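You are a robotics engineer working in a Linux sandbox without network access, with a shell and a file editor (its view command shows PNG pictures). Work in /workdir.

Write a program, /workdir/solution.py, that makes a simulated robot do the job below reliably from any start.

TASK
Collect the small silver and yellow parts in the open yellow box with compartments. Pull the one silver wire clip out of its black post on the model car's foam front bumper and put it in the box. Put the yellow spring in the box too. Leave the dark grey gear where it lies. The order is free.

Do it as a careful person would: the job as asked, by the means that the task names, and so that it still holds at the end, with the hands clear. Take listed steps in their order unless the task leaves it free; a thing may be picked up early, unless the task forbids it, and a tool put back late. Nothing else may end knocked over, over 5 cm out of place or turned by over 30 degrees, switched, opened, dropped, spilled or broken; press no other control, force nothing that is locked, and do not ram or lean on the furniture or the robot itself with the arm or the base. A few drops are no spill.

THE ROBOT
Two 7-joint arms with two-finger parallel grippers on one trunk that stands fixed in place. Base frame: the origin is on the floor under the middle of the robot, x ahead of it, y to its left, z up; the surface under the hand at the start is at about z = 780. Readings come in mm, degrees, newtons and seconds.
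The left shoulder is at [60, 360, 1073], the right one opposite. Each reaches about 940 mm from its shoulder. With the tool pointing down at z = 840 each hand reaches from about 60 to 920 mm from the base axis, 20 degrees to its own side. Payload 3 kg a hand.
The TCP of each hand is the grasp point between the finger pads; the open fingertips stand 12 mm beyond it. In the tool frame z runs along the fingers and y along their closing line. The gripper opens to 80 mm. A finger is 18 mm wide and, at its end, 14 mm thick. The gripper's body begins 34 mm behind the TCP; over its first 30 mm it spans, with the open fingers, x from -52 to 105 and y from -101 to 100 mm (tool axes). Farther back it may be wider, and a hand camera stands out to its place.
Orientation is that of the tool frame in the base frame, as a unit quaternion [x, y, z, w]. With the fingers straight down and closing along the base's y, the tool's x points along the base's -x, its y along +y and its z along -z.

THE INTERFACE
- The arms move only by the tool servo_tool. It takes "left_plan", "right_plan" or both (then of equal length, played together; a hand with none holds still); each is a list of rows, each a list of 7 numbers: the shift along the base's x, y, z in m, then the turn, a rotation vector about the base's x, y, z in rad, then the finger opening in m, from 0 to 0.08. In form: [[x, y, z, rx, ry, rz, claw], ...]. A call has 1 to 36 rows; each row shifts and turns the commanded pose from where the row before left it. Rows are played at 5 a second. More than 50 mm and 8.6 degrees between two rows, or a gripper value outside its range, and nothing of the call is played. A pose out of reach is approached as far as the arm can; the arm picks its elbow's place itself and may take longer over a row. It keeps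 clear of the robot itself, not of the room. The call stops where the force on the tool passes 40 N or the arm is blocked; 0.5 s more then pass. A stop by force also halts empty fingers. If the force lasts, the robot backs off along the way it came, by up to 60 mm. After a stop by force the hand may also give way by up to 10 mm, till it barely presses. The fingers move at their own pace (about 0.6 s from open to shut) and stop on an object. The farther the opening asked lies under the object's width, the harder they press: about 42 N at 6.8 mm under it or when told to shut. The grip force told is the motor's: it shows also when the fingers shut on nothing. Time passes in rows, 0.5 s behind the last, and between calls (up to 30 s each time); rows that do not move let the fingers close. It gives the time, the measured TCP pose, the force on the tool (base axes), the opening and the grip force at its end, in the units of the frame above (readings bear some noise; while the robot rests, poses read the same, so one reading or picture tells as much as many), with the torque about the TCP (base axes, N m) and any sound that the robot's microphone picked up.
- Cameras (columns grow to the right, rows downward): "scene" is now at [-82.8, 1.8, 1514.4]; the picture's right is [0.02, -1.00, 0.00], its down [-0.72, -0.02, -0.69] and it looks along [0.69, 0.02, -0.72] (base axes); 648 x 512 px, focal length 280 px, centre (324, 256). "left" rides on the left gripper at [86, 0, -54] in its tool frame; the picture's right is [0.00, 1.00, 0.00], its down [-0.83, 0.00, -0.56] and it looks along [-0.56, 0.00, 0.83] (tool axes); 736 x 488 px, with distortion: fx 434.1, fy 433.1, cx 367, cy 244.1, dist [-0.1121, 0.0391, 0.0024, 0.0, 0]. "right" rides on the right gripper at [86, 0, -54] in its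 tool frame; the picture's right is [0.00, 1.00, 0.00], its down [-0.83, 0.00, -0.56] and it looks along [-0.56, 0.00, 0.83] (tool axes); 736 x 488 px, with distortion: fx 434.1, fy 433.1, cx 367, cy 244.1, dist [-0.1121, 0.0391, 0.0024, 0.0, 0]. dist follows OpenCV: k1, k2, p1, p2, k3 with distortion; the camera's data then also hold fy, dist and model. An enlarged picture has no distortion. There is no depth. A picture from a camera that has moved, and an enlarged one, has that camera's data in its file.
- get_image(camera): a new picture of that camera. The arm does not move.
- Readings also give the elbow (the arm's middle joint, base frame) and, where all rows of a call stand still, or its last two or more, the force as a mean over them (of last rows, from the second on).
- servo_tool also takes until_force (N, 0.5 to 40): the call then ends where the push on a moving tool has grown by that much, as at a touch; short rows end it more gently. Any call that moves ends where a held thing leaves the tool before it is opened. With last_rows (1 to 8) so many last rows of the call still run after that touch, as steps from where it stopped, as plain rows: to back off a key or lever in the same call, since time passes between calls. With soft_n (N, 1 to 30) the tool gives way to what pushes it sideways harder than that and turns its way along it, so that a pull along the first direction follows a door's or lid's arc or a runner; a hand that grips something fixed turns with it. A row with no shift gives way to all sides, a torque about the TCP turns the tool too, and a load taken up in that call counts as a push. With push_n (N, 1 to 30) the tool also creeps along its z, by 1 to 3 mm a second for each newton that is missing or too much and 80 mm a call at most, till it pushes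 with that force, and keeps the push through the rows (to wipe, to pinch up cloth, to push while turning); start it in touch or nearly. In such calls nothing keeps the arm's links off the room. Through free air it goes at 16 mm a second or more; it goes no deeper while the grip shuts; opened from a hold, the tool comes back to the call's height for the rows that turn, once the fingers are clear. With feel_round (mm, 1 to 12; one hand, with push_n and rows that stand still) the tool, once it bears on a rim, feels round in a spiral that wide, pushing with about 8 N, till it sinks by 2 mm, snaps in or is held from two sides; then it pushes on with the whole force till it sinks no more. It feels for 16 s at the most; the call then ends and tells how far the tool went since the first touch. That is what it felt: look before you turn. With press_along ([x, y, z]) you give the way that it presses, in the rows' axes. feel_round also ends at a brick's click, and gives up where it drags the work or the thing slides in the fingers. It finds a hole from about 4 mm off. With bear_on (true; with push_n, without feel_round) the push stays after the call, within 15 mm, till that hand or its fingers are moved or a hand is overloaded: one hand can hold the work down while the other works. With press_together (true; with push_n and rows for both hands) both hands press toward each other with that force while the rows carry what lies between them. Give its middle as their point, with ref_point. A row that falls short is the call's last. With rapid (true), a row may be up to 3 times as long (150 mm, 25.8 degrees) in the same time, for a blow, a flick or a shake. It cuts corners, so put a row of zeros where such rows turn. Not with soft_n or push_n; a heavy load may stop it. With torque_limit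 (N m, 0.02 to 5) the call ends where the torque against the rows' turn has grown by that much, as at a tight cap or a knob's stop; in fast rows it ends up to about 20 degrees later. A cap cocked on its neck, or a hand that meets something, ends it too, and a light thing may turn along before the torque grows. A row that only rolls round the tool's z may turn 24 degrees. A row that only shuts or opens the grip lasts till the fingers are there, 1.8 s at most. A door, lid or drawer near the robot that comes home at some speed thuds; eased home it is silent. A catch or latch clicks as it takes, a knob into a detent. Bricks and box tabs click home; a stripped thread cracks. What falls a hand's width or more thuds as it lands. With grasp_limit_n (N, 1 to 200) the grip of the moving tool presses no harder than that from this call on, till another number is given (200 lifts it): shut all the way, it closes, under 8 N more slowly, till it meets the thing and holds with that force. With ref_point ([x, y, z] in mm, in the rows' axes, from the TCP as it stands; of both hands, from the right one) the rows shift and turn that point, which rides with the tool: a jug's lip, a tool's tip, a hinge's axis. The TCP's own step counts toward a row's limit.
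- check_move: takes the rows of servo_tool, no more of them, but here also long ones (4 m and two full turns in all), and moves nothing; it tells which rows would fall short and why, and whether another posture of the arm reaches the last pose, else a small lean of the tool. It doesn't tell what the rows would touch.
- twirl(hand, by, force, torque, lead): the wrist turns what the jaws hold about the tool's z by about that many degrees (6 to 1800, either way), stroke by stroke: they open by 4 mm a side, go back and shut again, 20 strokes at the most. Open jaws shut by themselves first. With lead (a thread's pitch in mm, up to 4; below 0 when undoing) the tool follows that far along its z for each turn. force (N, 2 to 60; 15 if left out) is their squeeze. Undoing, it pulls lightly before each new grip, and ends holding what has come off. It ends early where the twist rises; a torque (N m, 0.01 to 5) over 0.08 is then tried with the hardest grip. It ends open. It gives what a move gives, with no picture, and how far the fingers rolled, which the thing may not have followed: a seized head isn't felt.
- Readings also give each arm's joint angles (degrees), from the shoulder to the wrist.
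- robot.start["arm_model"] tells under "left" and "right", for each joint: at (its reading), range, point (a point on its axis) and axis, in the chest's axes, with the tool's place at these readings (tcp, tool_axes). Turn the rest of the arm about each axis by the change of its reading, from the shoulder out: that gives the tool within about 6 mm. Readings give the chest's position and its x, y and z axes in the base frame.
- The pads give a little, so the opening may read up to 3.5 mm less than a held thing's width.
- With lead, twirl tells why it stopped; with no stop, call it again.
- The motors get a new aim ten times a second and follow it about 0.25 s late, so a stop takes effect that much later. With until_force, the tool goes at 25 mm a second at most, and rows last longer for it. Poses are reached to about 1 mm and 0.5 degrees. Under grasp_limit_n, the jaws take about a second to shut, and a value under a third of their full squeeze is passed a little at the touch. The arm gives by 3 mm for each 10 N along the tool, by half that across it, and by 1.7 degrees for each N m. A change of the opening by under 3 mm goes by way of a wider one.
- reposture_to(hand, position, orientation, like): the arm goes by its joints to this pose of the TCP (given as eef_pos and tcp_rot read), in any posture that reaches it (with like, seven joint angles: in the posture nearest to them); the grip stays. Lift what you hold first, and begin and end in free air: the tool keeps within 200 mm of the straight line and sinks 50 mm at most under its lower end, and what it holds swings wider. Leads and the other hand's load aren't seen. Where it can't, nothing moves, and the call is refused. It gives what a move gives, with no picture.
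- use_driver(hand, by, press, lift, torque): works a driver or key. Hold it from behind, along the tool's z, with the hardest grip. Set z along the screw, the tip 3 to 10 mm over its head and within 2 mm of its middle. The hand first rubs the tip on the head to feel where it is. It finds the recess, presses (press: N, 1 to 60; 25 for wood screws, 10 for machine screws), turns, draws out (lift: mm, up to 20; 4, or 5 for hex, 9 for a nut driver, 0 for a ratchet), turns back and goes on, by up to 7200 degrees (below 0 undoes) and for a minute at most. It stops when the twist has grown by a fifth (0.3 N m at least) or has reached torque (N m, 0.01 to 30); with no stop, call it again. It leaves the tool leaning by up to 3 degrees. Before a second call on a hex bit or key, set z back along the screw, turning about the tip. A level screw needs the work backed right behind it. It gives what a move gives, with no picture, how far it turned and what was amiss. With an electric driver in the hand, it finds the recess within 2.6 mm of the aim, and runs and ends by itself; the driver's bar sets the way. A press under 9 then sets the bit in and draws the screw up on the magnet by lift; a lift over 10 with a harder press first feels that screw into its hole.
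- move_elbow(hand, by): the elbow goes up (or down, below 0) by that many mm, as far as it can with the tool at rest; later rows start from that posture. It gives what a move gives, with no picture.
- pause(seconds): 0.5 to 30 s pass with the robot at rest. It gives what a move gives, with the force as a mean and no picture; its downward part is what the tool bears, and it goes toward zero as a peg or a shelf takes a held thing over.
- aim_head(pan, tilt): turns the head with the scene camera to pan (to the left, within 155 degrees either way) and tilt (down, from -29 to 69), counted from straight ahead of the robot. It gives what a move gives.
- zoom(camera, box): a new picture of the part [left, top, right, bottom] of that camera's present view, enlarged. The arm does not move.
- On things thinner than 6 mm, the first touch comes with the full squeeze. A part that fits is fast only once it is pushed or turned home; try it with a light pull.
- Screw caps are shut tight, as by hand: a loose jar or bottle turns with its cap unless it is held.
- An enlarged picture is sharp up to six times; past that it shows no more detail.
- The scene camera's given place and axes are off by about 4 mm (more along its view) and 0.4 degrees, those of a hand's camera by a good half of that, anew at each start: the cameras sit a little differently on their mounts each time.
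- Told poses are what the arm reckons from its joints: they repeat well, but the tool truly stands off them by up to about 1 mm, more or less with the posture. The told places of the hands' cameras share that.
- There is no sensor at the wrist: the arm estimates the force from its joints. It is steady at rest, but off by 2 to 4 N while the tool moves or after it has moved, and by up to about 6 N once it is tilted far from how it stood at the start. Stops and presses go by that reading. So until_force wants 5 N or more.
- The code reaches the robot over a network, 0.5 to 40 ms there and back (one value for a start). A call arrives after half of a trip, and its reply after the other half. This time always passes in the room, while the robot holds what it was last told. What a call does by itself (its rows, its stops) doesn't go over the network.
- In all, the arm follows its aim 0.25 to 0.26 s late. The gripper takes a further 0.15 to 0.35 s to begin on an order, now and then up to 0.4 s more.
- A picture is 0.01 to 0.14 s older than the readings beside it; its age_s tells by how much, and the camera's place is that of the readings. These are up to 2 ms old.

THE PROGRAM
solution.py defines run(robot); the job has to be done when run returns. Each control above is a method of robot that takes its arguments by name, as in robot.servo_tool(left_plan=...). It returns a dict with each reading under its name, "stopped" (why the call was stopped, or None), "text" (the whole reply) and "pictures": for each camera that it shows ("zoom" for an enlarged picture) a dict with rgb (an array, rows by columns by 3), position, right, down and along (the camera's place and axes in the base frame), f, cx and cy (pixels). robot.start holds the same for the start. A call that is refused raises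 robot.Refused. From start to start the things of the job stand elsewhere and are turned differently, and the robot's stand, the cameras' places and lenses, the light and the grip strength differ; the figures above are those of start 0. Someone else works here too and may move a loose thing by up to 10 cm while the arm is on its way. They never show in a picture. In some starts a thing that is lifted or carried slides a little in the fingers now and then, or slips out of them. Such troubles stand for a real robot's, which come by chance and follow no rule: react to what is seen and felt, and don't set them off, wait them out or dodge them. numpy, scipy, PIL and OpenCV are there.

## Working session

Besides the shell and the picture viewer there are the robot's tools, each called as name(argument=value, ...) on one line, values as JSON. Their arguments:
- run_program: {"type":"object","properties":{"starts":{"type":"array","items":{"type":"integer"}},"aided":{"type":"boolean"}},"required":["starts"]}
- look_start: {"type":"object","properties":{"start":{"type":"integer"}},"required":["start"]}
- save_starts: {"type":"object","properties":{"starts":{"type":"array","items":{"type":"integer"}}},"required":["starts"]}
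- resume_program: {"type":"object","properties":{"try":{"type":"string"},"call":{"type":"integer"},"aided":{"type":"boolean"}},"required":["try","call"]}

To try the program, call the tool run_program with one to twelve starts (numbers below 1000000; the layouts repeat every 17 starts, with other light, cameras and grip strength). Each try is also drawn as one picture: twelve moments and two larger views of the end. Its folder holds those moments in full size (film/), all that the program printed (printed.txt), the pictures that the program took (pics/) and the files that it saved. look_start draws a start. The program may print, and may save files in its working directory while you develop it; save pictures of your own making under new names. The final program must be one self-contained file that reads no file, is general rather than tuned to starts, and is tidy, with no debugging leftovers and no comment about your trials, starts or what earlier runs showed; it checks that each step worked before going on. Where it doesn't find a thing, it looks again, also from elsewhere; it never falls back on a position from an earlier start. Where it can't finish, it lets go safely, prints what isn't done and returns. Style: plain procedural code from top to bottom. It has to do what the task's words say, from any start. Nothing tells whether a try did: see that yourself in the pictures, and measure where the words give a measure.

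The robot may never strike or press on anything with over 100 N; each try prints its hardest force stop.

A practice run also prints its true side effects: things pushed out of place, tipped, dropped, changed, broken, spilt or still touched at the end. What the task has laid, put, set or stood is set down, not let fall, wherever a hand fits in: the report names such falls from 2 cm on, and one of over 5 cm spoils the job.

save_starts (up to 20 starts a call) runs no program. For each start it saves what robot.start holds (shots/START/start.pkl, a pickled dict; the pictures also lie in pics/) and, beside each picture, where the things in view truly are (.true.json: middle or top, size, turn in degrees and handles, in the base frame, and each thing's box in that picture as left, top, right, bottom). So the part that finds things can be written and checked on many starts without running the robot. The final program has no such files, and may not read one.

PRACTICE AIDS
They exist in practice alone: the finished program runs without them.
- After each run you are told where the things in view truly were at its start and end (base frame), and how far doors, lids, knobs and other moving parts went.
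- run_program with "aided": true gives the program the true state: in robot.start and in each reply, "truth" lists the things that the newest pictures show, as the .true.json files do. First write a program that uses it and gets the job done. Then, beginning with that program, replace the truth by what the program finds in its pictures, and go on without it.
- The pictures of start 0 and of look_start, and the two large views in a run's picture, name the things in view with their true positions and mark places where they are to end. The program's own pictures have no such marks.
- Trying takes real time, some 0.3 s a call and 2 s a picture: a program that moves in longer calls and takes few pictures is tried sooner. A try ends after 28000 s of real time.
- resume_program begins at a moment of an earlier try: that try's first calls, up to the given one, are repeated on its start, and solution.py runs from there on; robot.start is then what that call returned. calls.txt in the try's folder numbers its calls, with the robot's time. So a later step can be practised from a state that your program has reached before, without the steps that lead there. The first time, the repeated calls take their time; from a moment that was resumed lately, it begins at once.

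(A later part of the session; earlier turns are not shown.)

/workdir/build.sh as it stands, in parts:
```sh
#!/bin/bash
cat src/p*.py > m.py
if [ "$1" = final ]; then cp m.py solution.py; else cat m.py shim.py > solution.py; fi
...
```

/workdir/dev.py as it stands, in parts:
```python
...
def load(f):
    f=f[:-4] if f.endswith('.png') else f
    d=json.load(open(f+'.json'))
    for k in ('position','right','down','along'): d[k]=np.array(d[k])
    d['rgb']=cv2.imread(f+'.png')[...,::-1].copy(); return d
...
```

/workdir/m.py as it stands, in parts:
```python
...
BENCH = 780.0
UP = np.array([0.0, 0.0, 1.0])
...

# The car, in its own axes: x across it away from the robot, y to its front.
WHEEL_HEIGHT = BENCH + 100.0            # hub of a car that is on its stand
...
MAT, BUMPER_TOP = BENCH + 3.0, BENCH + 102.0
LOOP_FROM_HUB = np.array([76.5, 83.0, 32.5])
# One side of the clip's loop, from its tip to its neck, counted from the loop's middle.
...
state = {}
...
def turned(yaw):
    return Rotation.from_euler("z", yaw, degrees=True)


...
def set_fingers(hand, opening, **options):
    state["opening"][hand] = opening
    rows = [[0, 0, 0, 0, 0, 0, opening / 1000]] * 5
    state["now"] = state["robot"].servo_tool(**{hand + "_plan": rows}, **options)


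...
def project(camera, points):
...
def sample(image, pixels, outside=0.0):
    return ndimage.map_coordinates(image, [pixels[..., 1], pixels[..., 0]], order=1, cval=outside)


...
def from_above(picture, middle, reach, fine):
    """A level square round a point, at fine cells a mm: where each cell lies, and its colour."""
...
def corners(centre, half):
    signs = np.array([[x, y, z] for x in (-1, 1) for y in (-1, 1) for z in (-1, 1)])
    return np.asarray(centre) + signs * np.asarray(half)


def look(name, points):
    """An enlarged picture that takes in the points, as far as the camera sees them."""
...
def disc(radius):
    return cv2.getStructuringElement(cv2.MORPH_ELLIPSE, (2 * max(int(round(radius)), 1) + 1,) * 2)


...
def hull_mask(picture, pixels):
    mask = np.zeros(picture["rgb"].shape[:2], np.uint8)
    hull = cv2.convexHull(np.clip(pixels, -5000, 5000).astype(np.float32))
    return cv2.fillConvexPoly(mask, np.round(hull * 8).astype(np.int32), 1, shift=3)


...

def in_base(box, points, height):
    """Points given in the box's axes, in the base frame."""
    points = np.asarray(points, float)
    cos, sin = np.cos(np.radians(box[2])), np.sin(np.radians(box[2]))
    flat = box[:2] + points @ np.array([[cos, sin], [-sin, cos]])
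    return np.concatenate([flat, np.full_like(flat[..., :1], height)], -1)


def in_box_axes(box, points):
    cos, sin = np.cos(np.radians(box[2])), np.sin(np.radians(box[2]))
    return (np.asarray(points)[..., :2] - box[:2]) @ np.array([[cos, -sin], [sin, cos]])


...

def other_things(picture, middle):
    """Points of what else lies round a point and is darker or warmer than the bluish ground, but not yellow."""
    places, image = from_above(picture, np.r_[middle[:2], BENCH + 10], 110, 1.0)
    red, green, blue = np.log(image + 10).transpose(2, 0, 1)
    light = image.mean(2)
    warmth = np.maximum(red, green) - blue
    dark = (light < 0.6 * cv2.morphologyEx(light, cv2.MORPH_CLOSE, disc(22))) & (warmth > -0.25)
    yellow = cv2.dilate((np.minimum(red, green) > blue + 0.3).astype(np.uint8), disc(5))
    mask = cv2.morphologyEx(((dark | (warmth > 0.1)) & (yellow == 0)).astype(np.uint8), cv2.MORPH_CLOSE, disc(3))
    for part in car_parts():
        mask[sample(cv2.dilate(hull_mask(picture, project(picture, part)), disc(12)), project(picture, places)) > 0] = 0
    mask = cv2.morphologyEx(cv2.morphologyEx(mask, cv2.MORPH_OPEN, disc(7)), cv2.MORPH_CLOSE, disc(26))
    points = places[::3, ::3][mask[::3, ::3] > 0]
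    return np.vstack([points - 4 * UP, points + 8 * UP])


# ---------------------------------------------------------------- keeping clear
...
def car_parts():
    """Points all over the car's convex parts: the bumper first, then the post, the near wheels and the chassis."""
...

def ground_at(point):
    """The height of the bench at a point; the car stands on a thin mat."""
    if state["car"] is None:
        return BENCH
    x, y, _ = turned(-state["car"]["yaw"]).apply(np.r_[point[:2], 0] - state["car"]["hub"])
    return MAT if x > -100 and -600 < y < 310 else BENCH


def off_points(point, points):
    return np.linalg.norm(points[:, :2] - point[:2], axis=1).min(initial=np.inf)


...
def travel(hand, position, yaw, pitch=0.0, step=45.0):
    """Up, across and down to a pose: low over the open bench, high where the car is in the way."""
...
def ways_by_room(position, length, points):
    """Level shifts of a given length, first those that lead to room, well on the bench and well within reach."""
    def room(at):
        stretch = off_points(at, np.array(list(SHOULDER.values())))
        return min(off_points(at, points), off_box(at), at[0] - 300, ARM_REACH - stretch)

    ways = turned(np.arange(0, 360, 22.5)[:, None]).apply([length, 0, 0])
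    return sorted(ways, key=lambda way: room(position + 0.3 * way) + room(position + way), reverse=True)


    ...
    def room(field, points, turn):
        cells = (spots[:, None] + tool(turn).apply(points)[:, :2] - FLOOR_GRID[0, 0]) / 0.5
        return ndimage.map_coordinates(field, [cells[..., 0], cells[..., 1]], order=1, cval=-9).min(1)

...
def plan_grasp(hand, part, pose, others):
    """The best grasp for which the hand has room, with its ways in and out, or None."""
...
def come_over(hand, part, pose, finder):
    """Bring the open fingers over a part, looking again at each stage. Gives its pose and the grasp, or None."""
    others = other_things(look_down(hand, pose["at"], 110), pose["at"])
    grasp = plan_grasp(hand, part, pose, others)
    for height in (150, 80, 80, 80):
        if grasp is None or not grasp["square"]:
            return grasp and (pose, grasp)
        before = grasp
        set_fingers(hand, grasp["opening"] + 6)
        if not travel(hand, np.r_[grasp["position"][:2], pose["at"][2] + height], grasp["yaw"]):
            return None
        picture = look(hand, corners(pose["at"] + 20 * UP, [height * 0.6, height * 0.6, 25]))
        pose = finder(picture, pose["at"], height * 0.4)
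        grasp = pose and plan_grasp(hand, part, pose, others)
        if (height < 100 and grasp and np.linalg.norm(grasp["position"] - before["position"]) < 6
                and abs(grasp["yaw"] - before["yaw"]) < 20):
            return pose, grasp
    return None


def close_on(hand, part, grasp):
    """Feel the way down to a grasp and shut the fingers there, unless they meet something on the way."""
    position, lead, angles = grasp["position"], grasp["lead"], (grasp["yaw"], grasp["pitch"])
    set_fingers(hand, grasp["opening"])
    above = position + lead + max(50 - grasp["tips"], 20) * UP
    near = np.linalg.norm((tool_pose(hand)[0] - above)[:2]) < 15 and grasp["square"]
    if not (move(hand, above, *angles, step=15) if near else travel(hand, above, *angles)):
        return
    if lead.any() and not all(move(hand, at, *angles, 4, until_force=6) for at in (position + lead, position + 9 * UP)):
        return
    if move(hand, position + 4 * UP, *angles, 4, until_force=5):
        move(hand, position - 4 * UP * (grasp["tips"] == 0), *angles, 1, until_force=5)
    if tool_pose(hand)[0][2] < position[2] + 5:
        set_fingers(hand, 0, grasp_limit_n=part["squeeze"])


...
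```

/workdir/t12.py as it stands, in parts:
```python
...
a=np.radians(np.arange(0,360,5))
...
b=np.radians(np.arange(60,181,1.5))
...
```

```bash
cd /workdir && cat lk.py | head -30; awk '/CASE laid \[-17.2/{f=1} f' runs/035_start19/log.txt | grep -v "check left" | cut -c1-200 | tail -42; echo; awk '/CASE laid \[ 43/{f=1} f' runs/035_start21/log.txt | grep -v "check left" | cut -c1-170 | head -36
```

```text
import sys,dev
L=dev.looks(sys.argv[1]); ks=[int(a) for a in sys.argv[4:]] or list(L)
dev.sheet([L[k]['rgb'] for k in ks],int(sys.argv[2]),'v/a.png',int(sys.argv[3]),[f"{k} {L[k]['name']}" for k in ks])
#277 t323.3 l n1 [641.2, 231.3, 993.8] F [0.2, -1.6, -1.5] w 29.2 0.0 q7 4.5   
  look left 279
  plan_grasp -> {'position': ([602.1, 226.3, 795. ]), 'yaw': (-89.99999999999997), 'pitch': 0, 'opening': (23.0), 'square': True, 'kind': (0, 0), 'tips': 0, 'lead': ([0., 0., 0.]), 'way_out': ([80.,  
#281 t325.9 l n5 [641.1, 231.3, 993.7] F [0.3, -1.4, -1.5] w 29.2 0.1 q7 4.5   
#282 t329.8 l n17 [601.8, 226.1, 933.4] F [2.0, 0.5, -0.4] w 29.2 0.0 q7 -69.6   
  look left 284
  match_clip -> [(0.61, ([603.7, 238.3]), (270.0), (-3.0)), (0.3, ([549.3, 240.3]), (102.0), (9.0)), (0.24, ([607.7, 189.9]), (108.0), (-3.0))] 0.5s
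  look left 286
  match_clip -> [(0.64, ([604.5, 238.7]), (276.0), (-3.0))] 0.1s
  clip_on_bench -> {'at': ([604.5, 238.7, 783. ]), 'yaw': (276.0), 'high_at': (-3.0), 'match': (0.6368675231933594)} 3.2s
  plan_grasp -> {'position': ([605.8, 226.8, 795. ]), 'yaw': (-84.00000000000003), 'pitch': 0, 'opening': (23.0), 'square': True, 'kind': (0, 0), 'tips': 0, 'lead': ([0., 0., 0.]), 'way_out': ([80.,  
#288 t334.0 l n5 [601.8, 226.1, 933.4] F [1.6, 0.0, -0.6] w 29.2 0.1 q7 -69.6   
#289 t334.9 l n2 [605.9, 226.4, 874.7] F [2.1, -1.4, -0.5] w 29.2 0.1 q7 -60.2   
#290 t335.6 l n1 [605.9, 227.4, 863.4] F [1.9, -1.2, 0.3] w 29.2 0.1 q7 -59.9   
  look left 292
  match_clip -> [(0.53, ([602.9, 240.7]), (246.0), (9.0)), (0.09, ([574.1, 263.9]), (150.0), (9.0))] 0.1s
  look left 294
  match_clip -> [(0.58, ([602.9, 240.3]), (246.0), (9.0))] 0.1s
  clip_on_bench -> {'at': ([602.9, 240.3, 783. ]), 'yaw': (246.0), 'high_at': (9.0), 'match': (0.5798068642616272)} 2.6s
  plan_grasp -> {'position': ([598. , 229.3, 795. ]), 'yaw': (65.99999999999991), 'pitch': 0, 'opening': (23.000000000000004), 'square': True, 'kind': (180, 0), 'tips': 0, 'lead': ([0., 0., 0.]), 'way
#296 t339.5 l n5 [605.8, 227.4, 863.0] F [1.7, -0.9, -0.9] w 29.2 0.1 q7 -59.9   
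#297 t340.2 l n1 [605.3, 227.2, 874.8] F [0.7, -1.4, -2.7] w 29.2 0.1 q7 -60.5   
#298 t346.9 l n31 [598.8, 229.6, 875.2] F [1.7, -0.4, 1.0] w 29.2 0.0 q7 79.7   
#299 t347.6 l n1 [597.8, 229.5, 863.2] F [0.8, 1.8, 0.7] w 29.2 0.1 q7 79.7   
  look left 301
  match_clip -> [(0.56, ([599.3, 236.3]), (264.0), (9.0)), (0.11, ([632.5, 259.9]), (240.0), (9.0))] 0.2s
  look left 303
  match_clip -> [(0.62, ([599.3, 237.1]), (264.0), (9.0))] 0.1s
  clip_on_bench -> {'at': ([599.3, 237.1, 783. ]), 'yaw': (264.0), 'high_at': (9.0), 'match': (0.6155924201011658)} 2.8s
  plan_grasp -> {'position': ([598. , 225.2, 795. ]), 'yaw': (-95.99999999999999), 'pitch': 0, 'opening': (23.0), 'square': True, 'kind': (0, 0), 'tips': 0, 'lead': ([0., 0., 0.]), 'way_out': ([80.,  
#305 t351.5 l n5 [597.9, 229.6, 862.7] F [1.4, 1.8, 0.5] w 29.2 0.1 q7 79.7   
#306 t352.2 l n1 [597.6, 229.6, 874.9] F [1.4, 0.8, -1.7] w 29.2 0.1 q7 79.7   
#307 t359.3 l n33 [597.7, 225.2, 875.5] F [2.3, 1.3, -0.3] w 29.2 0.0 q7 -71.9   
#308 t360.0 l n1 [597.5, 225.1, 862.3] F [1.3, 0.1, -1.4] w 29.2 0.0 q7 -71.1   
  look left 310
  match_clip -> [(0.56, ([602.1, 237.5]), (270.0), (-3.0))] 0.2s
  look left 312
  match_clip -> [(0.58, ([602.9, 239.9]), (246.0), (9.0))] 0.1s
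  clip_on_bench -> {'at': ([602.9, 239.9, 783. ]), 'yaw': (246.0), 'high_at': (9.0), 'match': (0.5754503011703491)} 2.5s
  plan_grasp -> {'position': ([598. , 228.9, 795. ]), 'yaw': (66.00000000000006), 'pitch': 0, 'opening': (23.000000000000004), 'square': True, 'kind': (180, 0), 'tips': 0, 'lead': ([0., 0., 0.]), 'way
RES [3.1 0.3] 0.75 left None False [-100.2  183.   784. ] (-12.0, 95)
END {'front left body pad': ([790.0, 137.0, 922.0], None, None, None), 'body clip': ([599.0, 238.0, 784.0], -12.0, 95, [776.0, 791.0]), 'parts tray': ([407.0, 228.0, 795.0], -42.0, 0, [780.0, 811.0]),

CASE laid [ 43.  233.8 787. ] (126.0, 112) offcar 106
#92 t113.3 l n1 [779.0, 348.1, 1002.3] F [1.3, 1.1, -0.1] w 20.1 0.0 q7 3.4   
  look left 94
  match_clip -> [(0.95, ([740.9, 336.2]), (36.0), (9.0)), (0.31, ([759.3, 415. ]), (18.0), (-3.0)), (0.31, ([672.9, 381. ]), (24.0), (-3.0))] 1.2s
  look left 96
  match_clip -> [(0.93, ([740.9, 336.2]), (36.0), (9.0))] 0.1s
  clip_on_bench -> {'at': ([740.9, 336.2, 783. ]), 'yaw': (36.0), 'high_at': (9.0), 'match': (0.9270870685577393)} 4.4s
#99 t117.6 l n1 [767.7, 334.4, 1004.1] F [0.4, 1.2, -0.3] w 20.1 0.0 q7 4.5   
  look left 101
  plan_grasp -> {'position': ([750.6, 343.3, 795. ]), 'yaw': (36.0), 'pitch': 0, 'opening': (17.0), 'square': True, 'kind': (0, 0), 'tips': 0, 'lead': ([0., 0., 0.]), 'wa
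#103 t120.5 l n5 [767.6, 334.2, 1004.3] F [1.7, 0.2, 0.6] w 23.1 0.1 q7 4.4   
#104 t122.8 l n9 [750.5, 342.8, 934.0] F [0.5, -2.0, 1.6] w 23.1 0.0 q7 40.9   
  look left 106
  match_clip -> [(0.95, ([742.1, 336.6]), (36.0), (9.0)), (0.34, ([791.3, 366.6]), (168.0), (9.0)), (0.31, ([714.1, 378.2]), (306.0), (9.0))] 0.4s
  look left 108
  match_clip -> [(0.96, ([742.5, 336.6]), (36.0), (9.0))] 0.1s
  clip_on_bench -> {'at': ([742.5, 336.6, 783. ]), 'yaw': (36.0), 'high_at': (9.0), 'match': (0.9621577858924866)} 3.7s
  plan_grasp -> {'position': ([752.2, 343.7, 795. ]), 'yaw': (36.00000000000003), 'pitch': 0, 'opening': (17.0), 'square': True, 'kind': (0, 0), 'tips': 0, 'lead': ([0., 
#110 t127.2 l n5 [750.5, 343.2, 933.6] F [0.8, -1.0, 1.7] w 23.1 0.1 q7 40.9   
#111 t128.1 l n2 [752.1, 343.7, 875.1] F [1.5, -0.8, 2.6] w 23.1 0.1 q7 41.2   
#112 t128.9 l n1 [751.5, 343.4, 862.6] F [1.0, 0.0, 2.5] w 23.1 0.0 q7 41.3   
  look left 114
  match_clip -> [(0.95, ([741.7, 336.2]), (36.0), (9.0))] 0.2s
  look left 116
  match_clip -> [(0.96, ([741.3, 336.6]), (36.0), (9.0))] 0.1s
  clip_on_bench -> {'at': ([741.3, 336.6, 783. ]), 'yaw': (36.0), 'high_at': (9.0), 'match': (0.9564408659934998)} 2.7s
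  plan_grasp -> {'position': ([751. , 343.7, 795. ]), 'yaw': (36.0), 'pitch': 0, 'opening': (17.0), 'square': True, 'kind': (0, 0), 'tips': 0, 'lead': ([0., 0., 0.]), 'wa
#118 t133.4 l n5 [752.0, 343.5, 862.4] F [0.9, 0.8, 1.4] w 17.6 0.1 q7 41.3   
#119 t134.3 l n2 [751.1, 343.7, 844.7] F [-0.1, -1.1, 2.0] w 17.6 0.0 q7 41.4   
#120 t137.1 l n12 [751.4, 342.4, 810.3] F [0.1, -1.3, 2.6] w 17.6 0.1 q7 42.2 stopped in row 11 (left hand): the force on the tool changed by as much as was asked; the co
#121 t138.8 l n5 [751.6, 343.3, 810.7] F [0.1, -1.7, 2.1] w 27.3 0.0 q7 42.1   
#122 t140.7 l n7 [751.3, 343.6, 874.5] F [0.1, -0.3, 0.7] w 27.4 0.1 q7 41.4   
RES [-1.1 -0.8] 0.93 left ((0, 0), 17, '', 'gap', 17.6, 'dz', (15.3)) False [ 43.  233.8 787. ] (126.0, 112)
#125 t143.4 l n9 [767.2, 334.2, 1001.8] F [0.5, 0.1, 0.0] w 27.4 0.0 q7 4.0   
  look left 127
  match_clip -> [(0.93, ([741.3, 336.6]), (36.0), (9.0)), (0.37, ([737.3, 380.2]), (162.0), (9.0)), (0.32, ([676.5, 385. ]), (24.0), (-3.0))] 1.3s
```

```bash
cd /workdir && python3 lk.py runs/035_start19 3 480 279 286 294 303 312 && cp v/a.png v/b.png && python3 lk.py runs/035_start21 3 480 101 106 114 && python3 -c "
import cv2,numpy as np
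cv2.imwrite('v/a.png',np.vstack([cv2.imread('v/b.png'),cv2.imread('v/a.png')]))"
```

```text
(no output)
```

View /workdir/v/a.png

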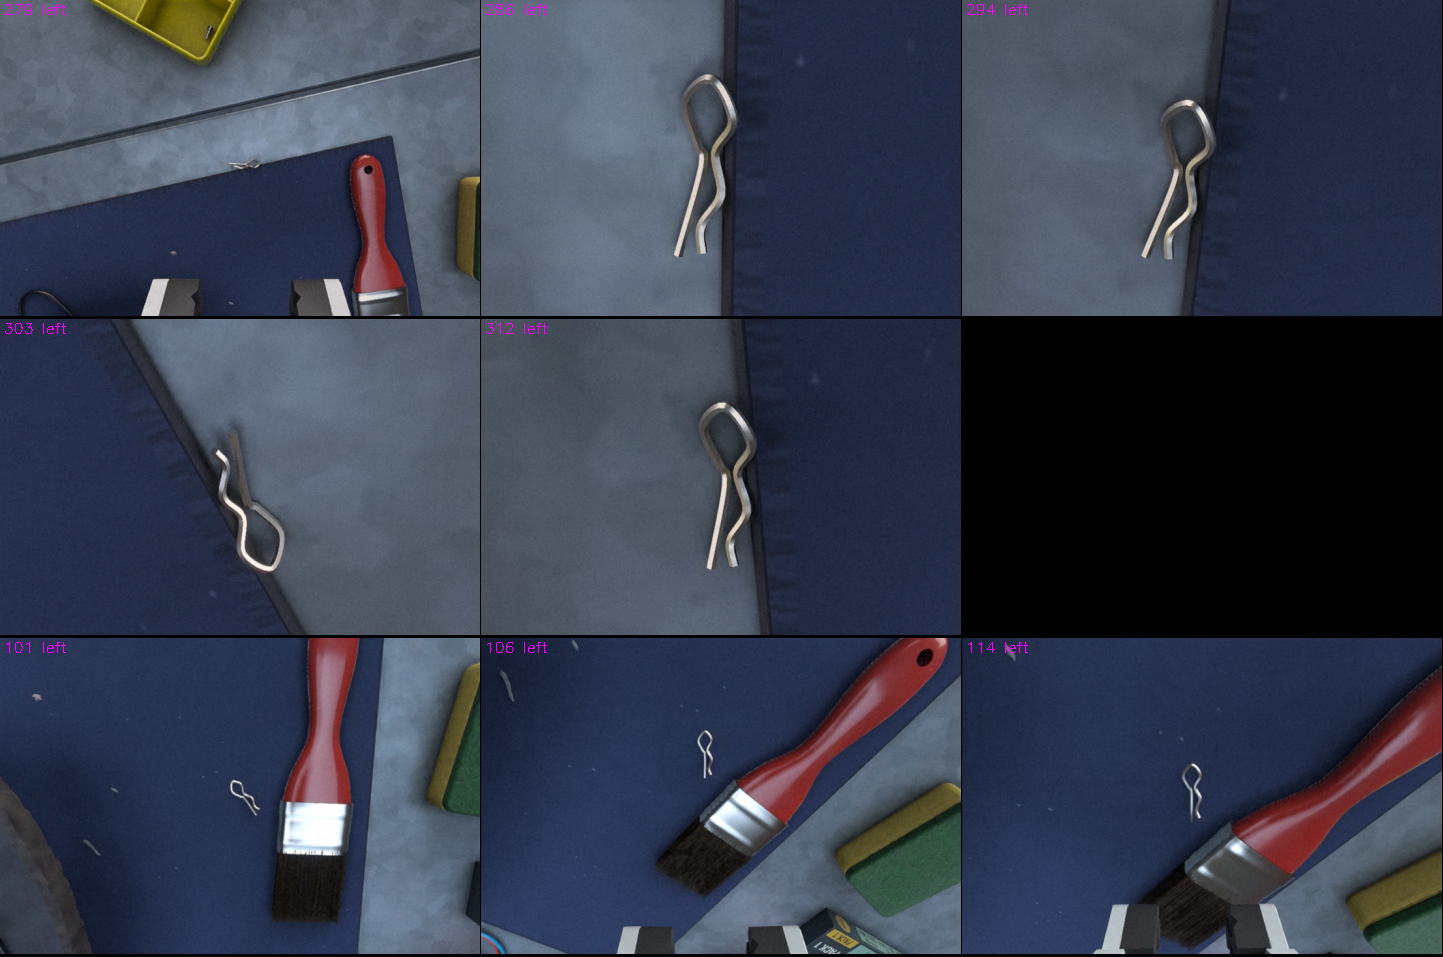

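```bash
cd /workdir && python3 - <<'E'
p='src/p4_find.py'
s=open(p).read()
old=s[s.index('def other_things'):]
new='''def other_things(picture, middle):
    """Points of what else lies round a point and stands out from the bluish ground, but is not yellow."""
    places, image = from_above(picture, np.r_[middle[:2], BENCH + 10], 110, 1.0)
    red, green, blue = np.log(image + 10).transpose(2, 0, 1)
    light, warmth = image.mean(2), np.maximum(red, green) - blue
    dark = light < 0.6 * cv2.morphologyEx(light, cv2.MORPH_CLOSE, disc(22))
    bright = (light > 1.6 * cv2.morphologyEx(light, cv2.MORPH_OPEN, disc(26))) & (off_mat(places) < -8)
    yellow = cv2.dilate((np.minimum(red, green) > blue + 0.3).astype(np.uint8), disc(5))
    mask = (((dark | bright) & (warmth > -0.25)) | (warmth > 0.1)) & (yellow == 0)
    mask = cv2.morphologyEx(mask.astype(np.uint8), cv2.MORPH_CLOSE, disc(3))
    for part in car_parts():
        mask[sample(cv2.dilate(hull_mask(picture, project(picture, part)), disc(12)), project(picture, places)) > 0] = 0
    mask = cv2.dilate(cv2.erode(mask, disc(7)), disc(9))
    points = places[::3, ::3][mask[::3, ::3] > 0]
    return np.vstack([points - 4 * UP, points + 8 * UP])
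'''
s=s.replace(old,new)
open(p,'w').write(s)
p='src/p5_task.py'
s=open(p).read()
old=s[s.index('def ground_at'):s.index('def off_points')]
new='''def off_mat(points):
    """How far points are outside the thin mat that the car stands on; below zero on it."""
    if state["car"] is None:
        return np.full(np.shape(points)[:-1], np.inf)
    flat = in_own_axes([*state["car"]["hub"][:2], state["car"]["yaw"]], points)
    return np.maximum(MAT_CORNERS[0] - flat, flat - MAT_CORNERS[1]).max(-1)


def ground_at(point):
    return MAT if off_mat(point) < 0 else BENCH


'''
s=s.replace(old,new)
s=s.replace('''    ways = turned(np.arange(0, 360, 22.5)[:, None]).apply([length, 0, 0])
    return sorted(ways, key=lambda way: room(position + 0.3 * way) + room(position + way), reverse=True)
''','''    def merit(way):
        on_mat_edge = abs(off_mat(position + way)) < 25
        return room(position + 0.3 * way) + room(position + way) - 60 * on_mat_edge

    return sorted(turned(np.arange(0, 360, 22.5)[:, None]).apply([length, 0, 0]), key=merit, reverse=True)
''')
old=s[s.index('    for height in (150, 80, 80, 80):'):s.index('def close_on')]
new='''    for height in (150, 80, 80):
        if grasp is None or not grasp["square"]:
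            break
        before = grasp
        set_fingers(hand, grasp["opening"] + 6)
        if not travel(hand, np.r_[grasp["position"][:2], pose["at"][2] + height], grasp["yaw"]):
            return None
        picture = look(hand, corners(pose["at"] + 20 * UP, [height * 0.6, height * 0.6, 25]))
        pose = finder(picture, pose["at"], height * 0.4)
        grasp = pose and plan_grasp(hand, part, pose, others)
        if (height < 100 and grasp and np.linalg.norm(grasp["position"] - before["position"]) < 6
                and abs(grasp["yaw"] - before["yaw"]) < 20):
            break
    return grasp and (pose, grasp)


'''
s=s.replace(old,new)
open(p,'w').write(s)
import re,glob
for p in glob.glob('src/p*.py'):
    s=open(p).read()
    s=s.replace('in_box_axes','in_own_axes')
    s=s.replace('''def in_base(box, points, height):
    """Points given in the box's axes, in the base frame."""
    points = np.asarray(points, float)
    cos, sin = np.cos(np.radians(box[2])), np.sin(np.radians(box[2]))
    flat = box[:2] + points @''','''def in_base(pose, points, height):
    """Points given in the axes of a thing that stands at (x, y, yaw), in the base frame."""
    points = np.asarray(points, float)
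    cos, sin = np.cos(np.radians(pose[2])), np.sin(np.radians(pose[2]))
    flat = pose[:2] + points @''')
    s=s.replace('''def in_own_axes(box, points):
    cos, sin = np.cos(np.radians(box[2])), np.sin(np.radians(box[2]))
    return (np.asarray(points)[..., :2] - box[:2]) @''','''def in_own_axes(pose, points):
    cos, sin = np.cos(np.radians(pose[2])), np.sin(np.radians(pose[2]))
    return (np.asarray(points)[..., :2] - pose[:2]) @''')
    s=s.replace('''LOOP_FROM_HUB =''','''MAT_CORNERS = np.array([[-100.0, -600.0], [400.0, 310.0]])
LOOP_FROM_HUB =''')
    s=s.replace("# The car, in its own axes: x across it away from the robot, y to its front.","# The car, in its own axes from its near front hub: x across it away from the robot, y to its front.")
    open(p,'w').write(s)
E
./build.sh; cat > t20.py <<'E'
import dev,m,numpy as np,glob,cv2,pickle,sys,re
from m import *
out=[]
for r in sorted(glob.glob('runs/035_start*'))+['runs/034_start19','runs/034_start28']:
    L=open(r+'/log.txt').read().split('\n'); n=0
    for i,l in enumerate(L):
        if l.startswith('  look left') and i+1<len(L) and L[i+1].startswith('  plan_grasp'):
            q=pickle.load(open(f'{r}/look{int(l.split()[-1]):03d}.pkl','rb')); q['rgb']=cv2.imdecode(q['rgb'],1)[...,::-1].copy()
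            m.state.update(car=q['car'],box=q['box'],tried=[])
            at=np.array([float(x) for x in re.search(r"\(\[([^\]]*)\]",L[i+1]).group(1).split(',')])
            o=other_things(q,at)
            places, image = from_above(q, np.r_[at[:2], BENCH + 10], 120, 1.0)
            v=np.clip(image*1.3,0,255).astype(np.uint8).copy()
            for p in o:
                a,b=((p[:2]-places[0,0,:2])).astype(int); v[a,b]=(0,255,0)
            n+=1
            if n%2==1: out.append(v[::-1,::-1,::-1])
out=out[:24]
while len(out)%6: out.append(out[0]*0)
cv2.imwrite('v/a.png',np.vstack([np.hstack(out[i:i+6]) for i in range(0,len(out),6)]))
E
python3 t20.py
```

```text
(no output)
```

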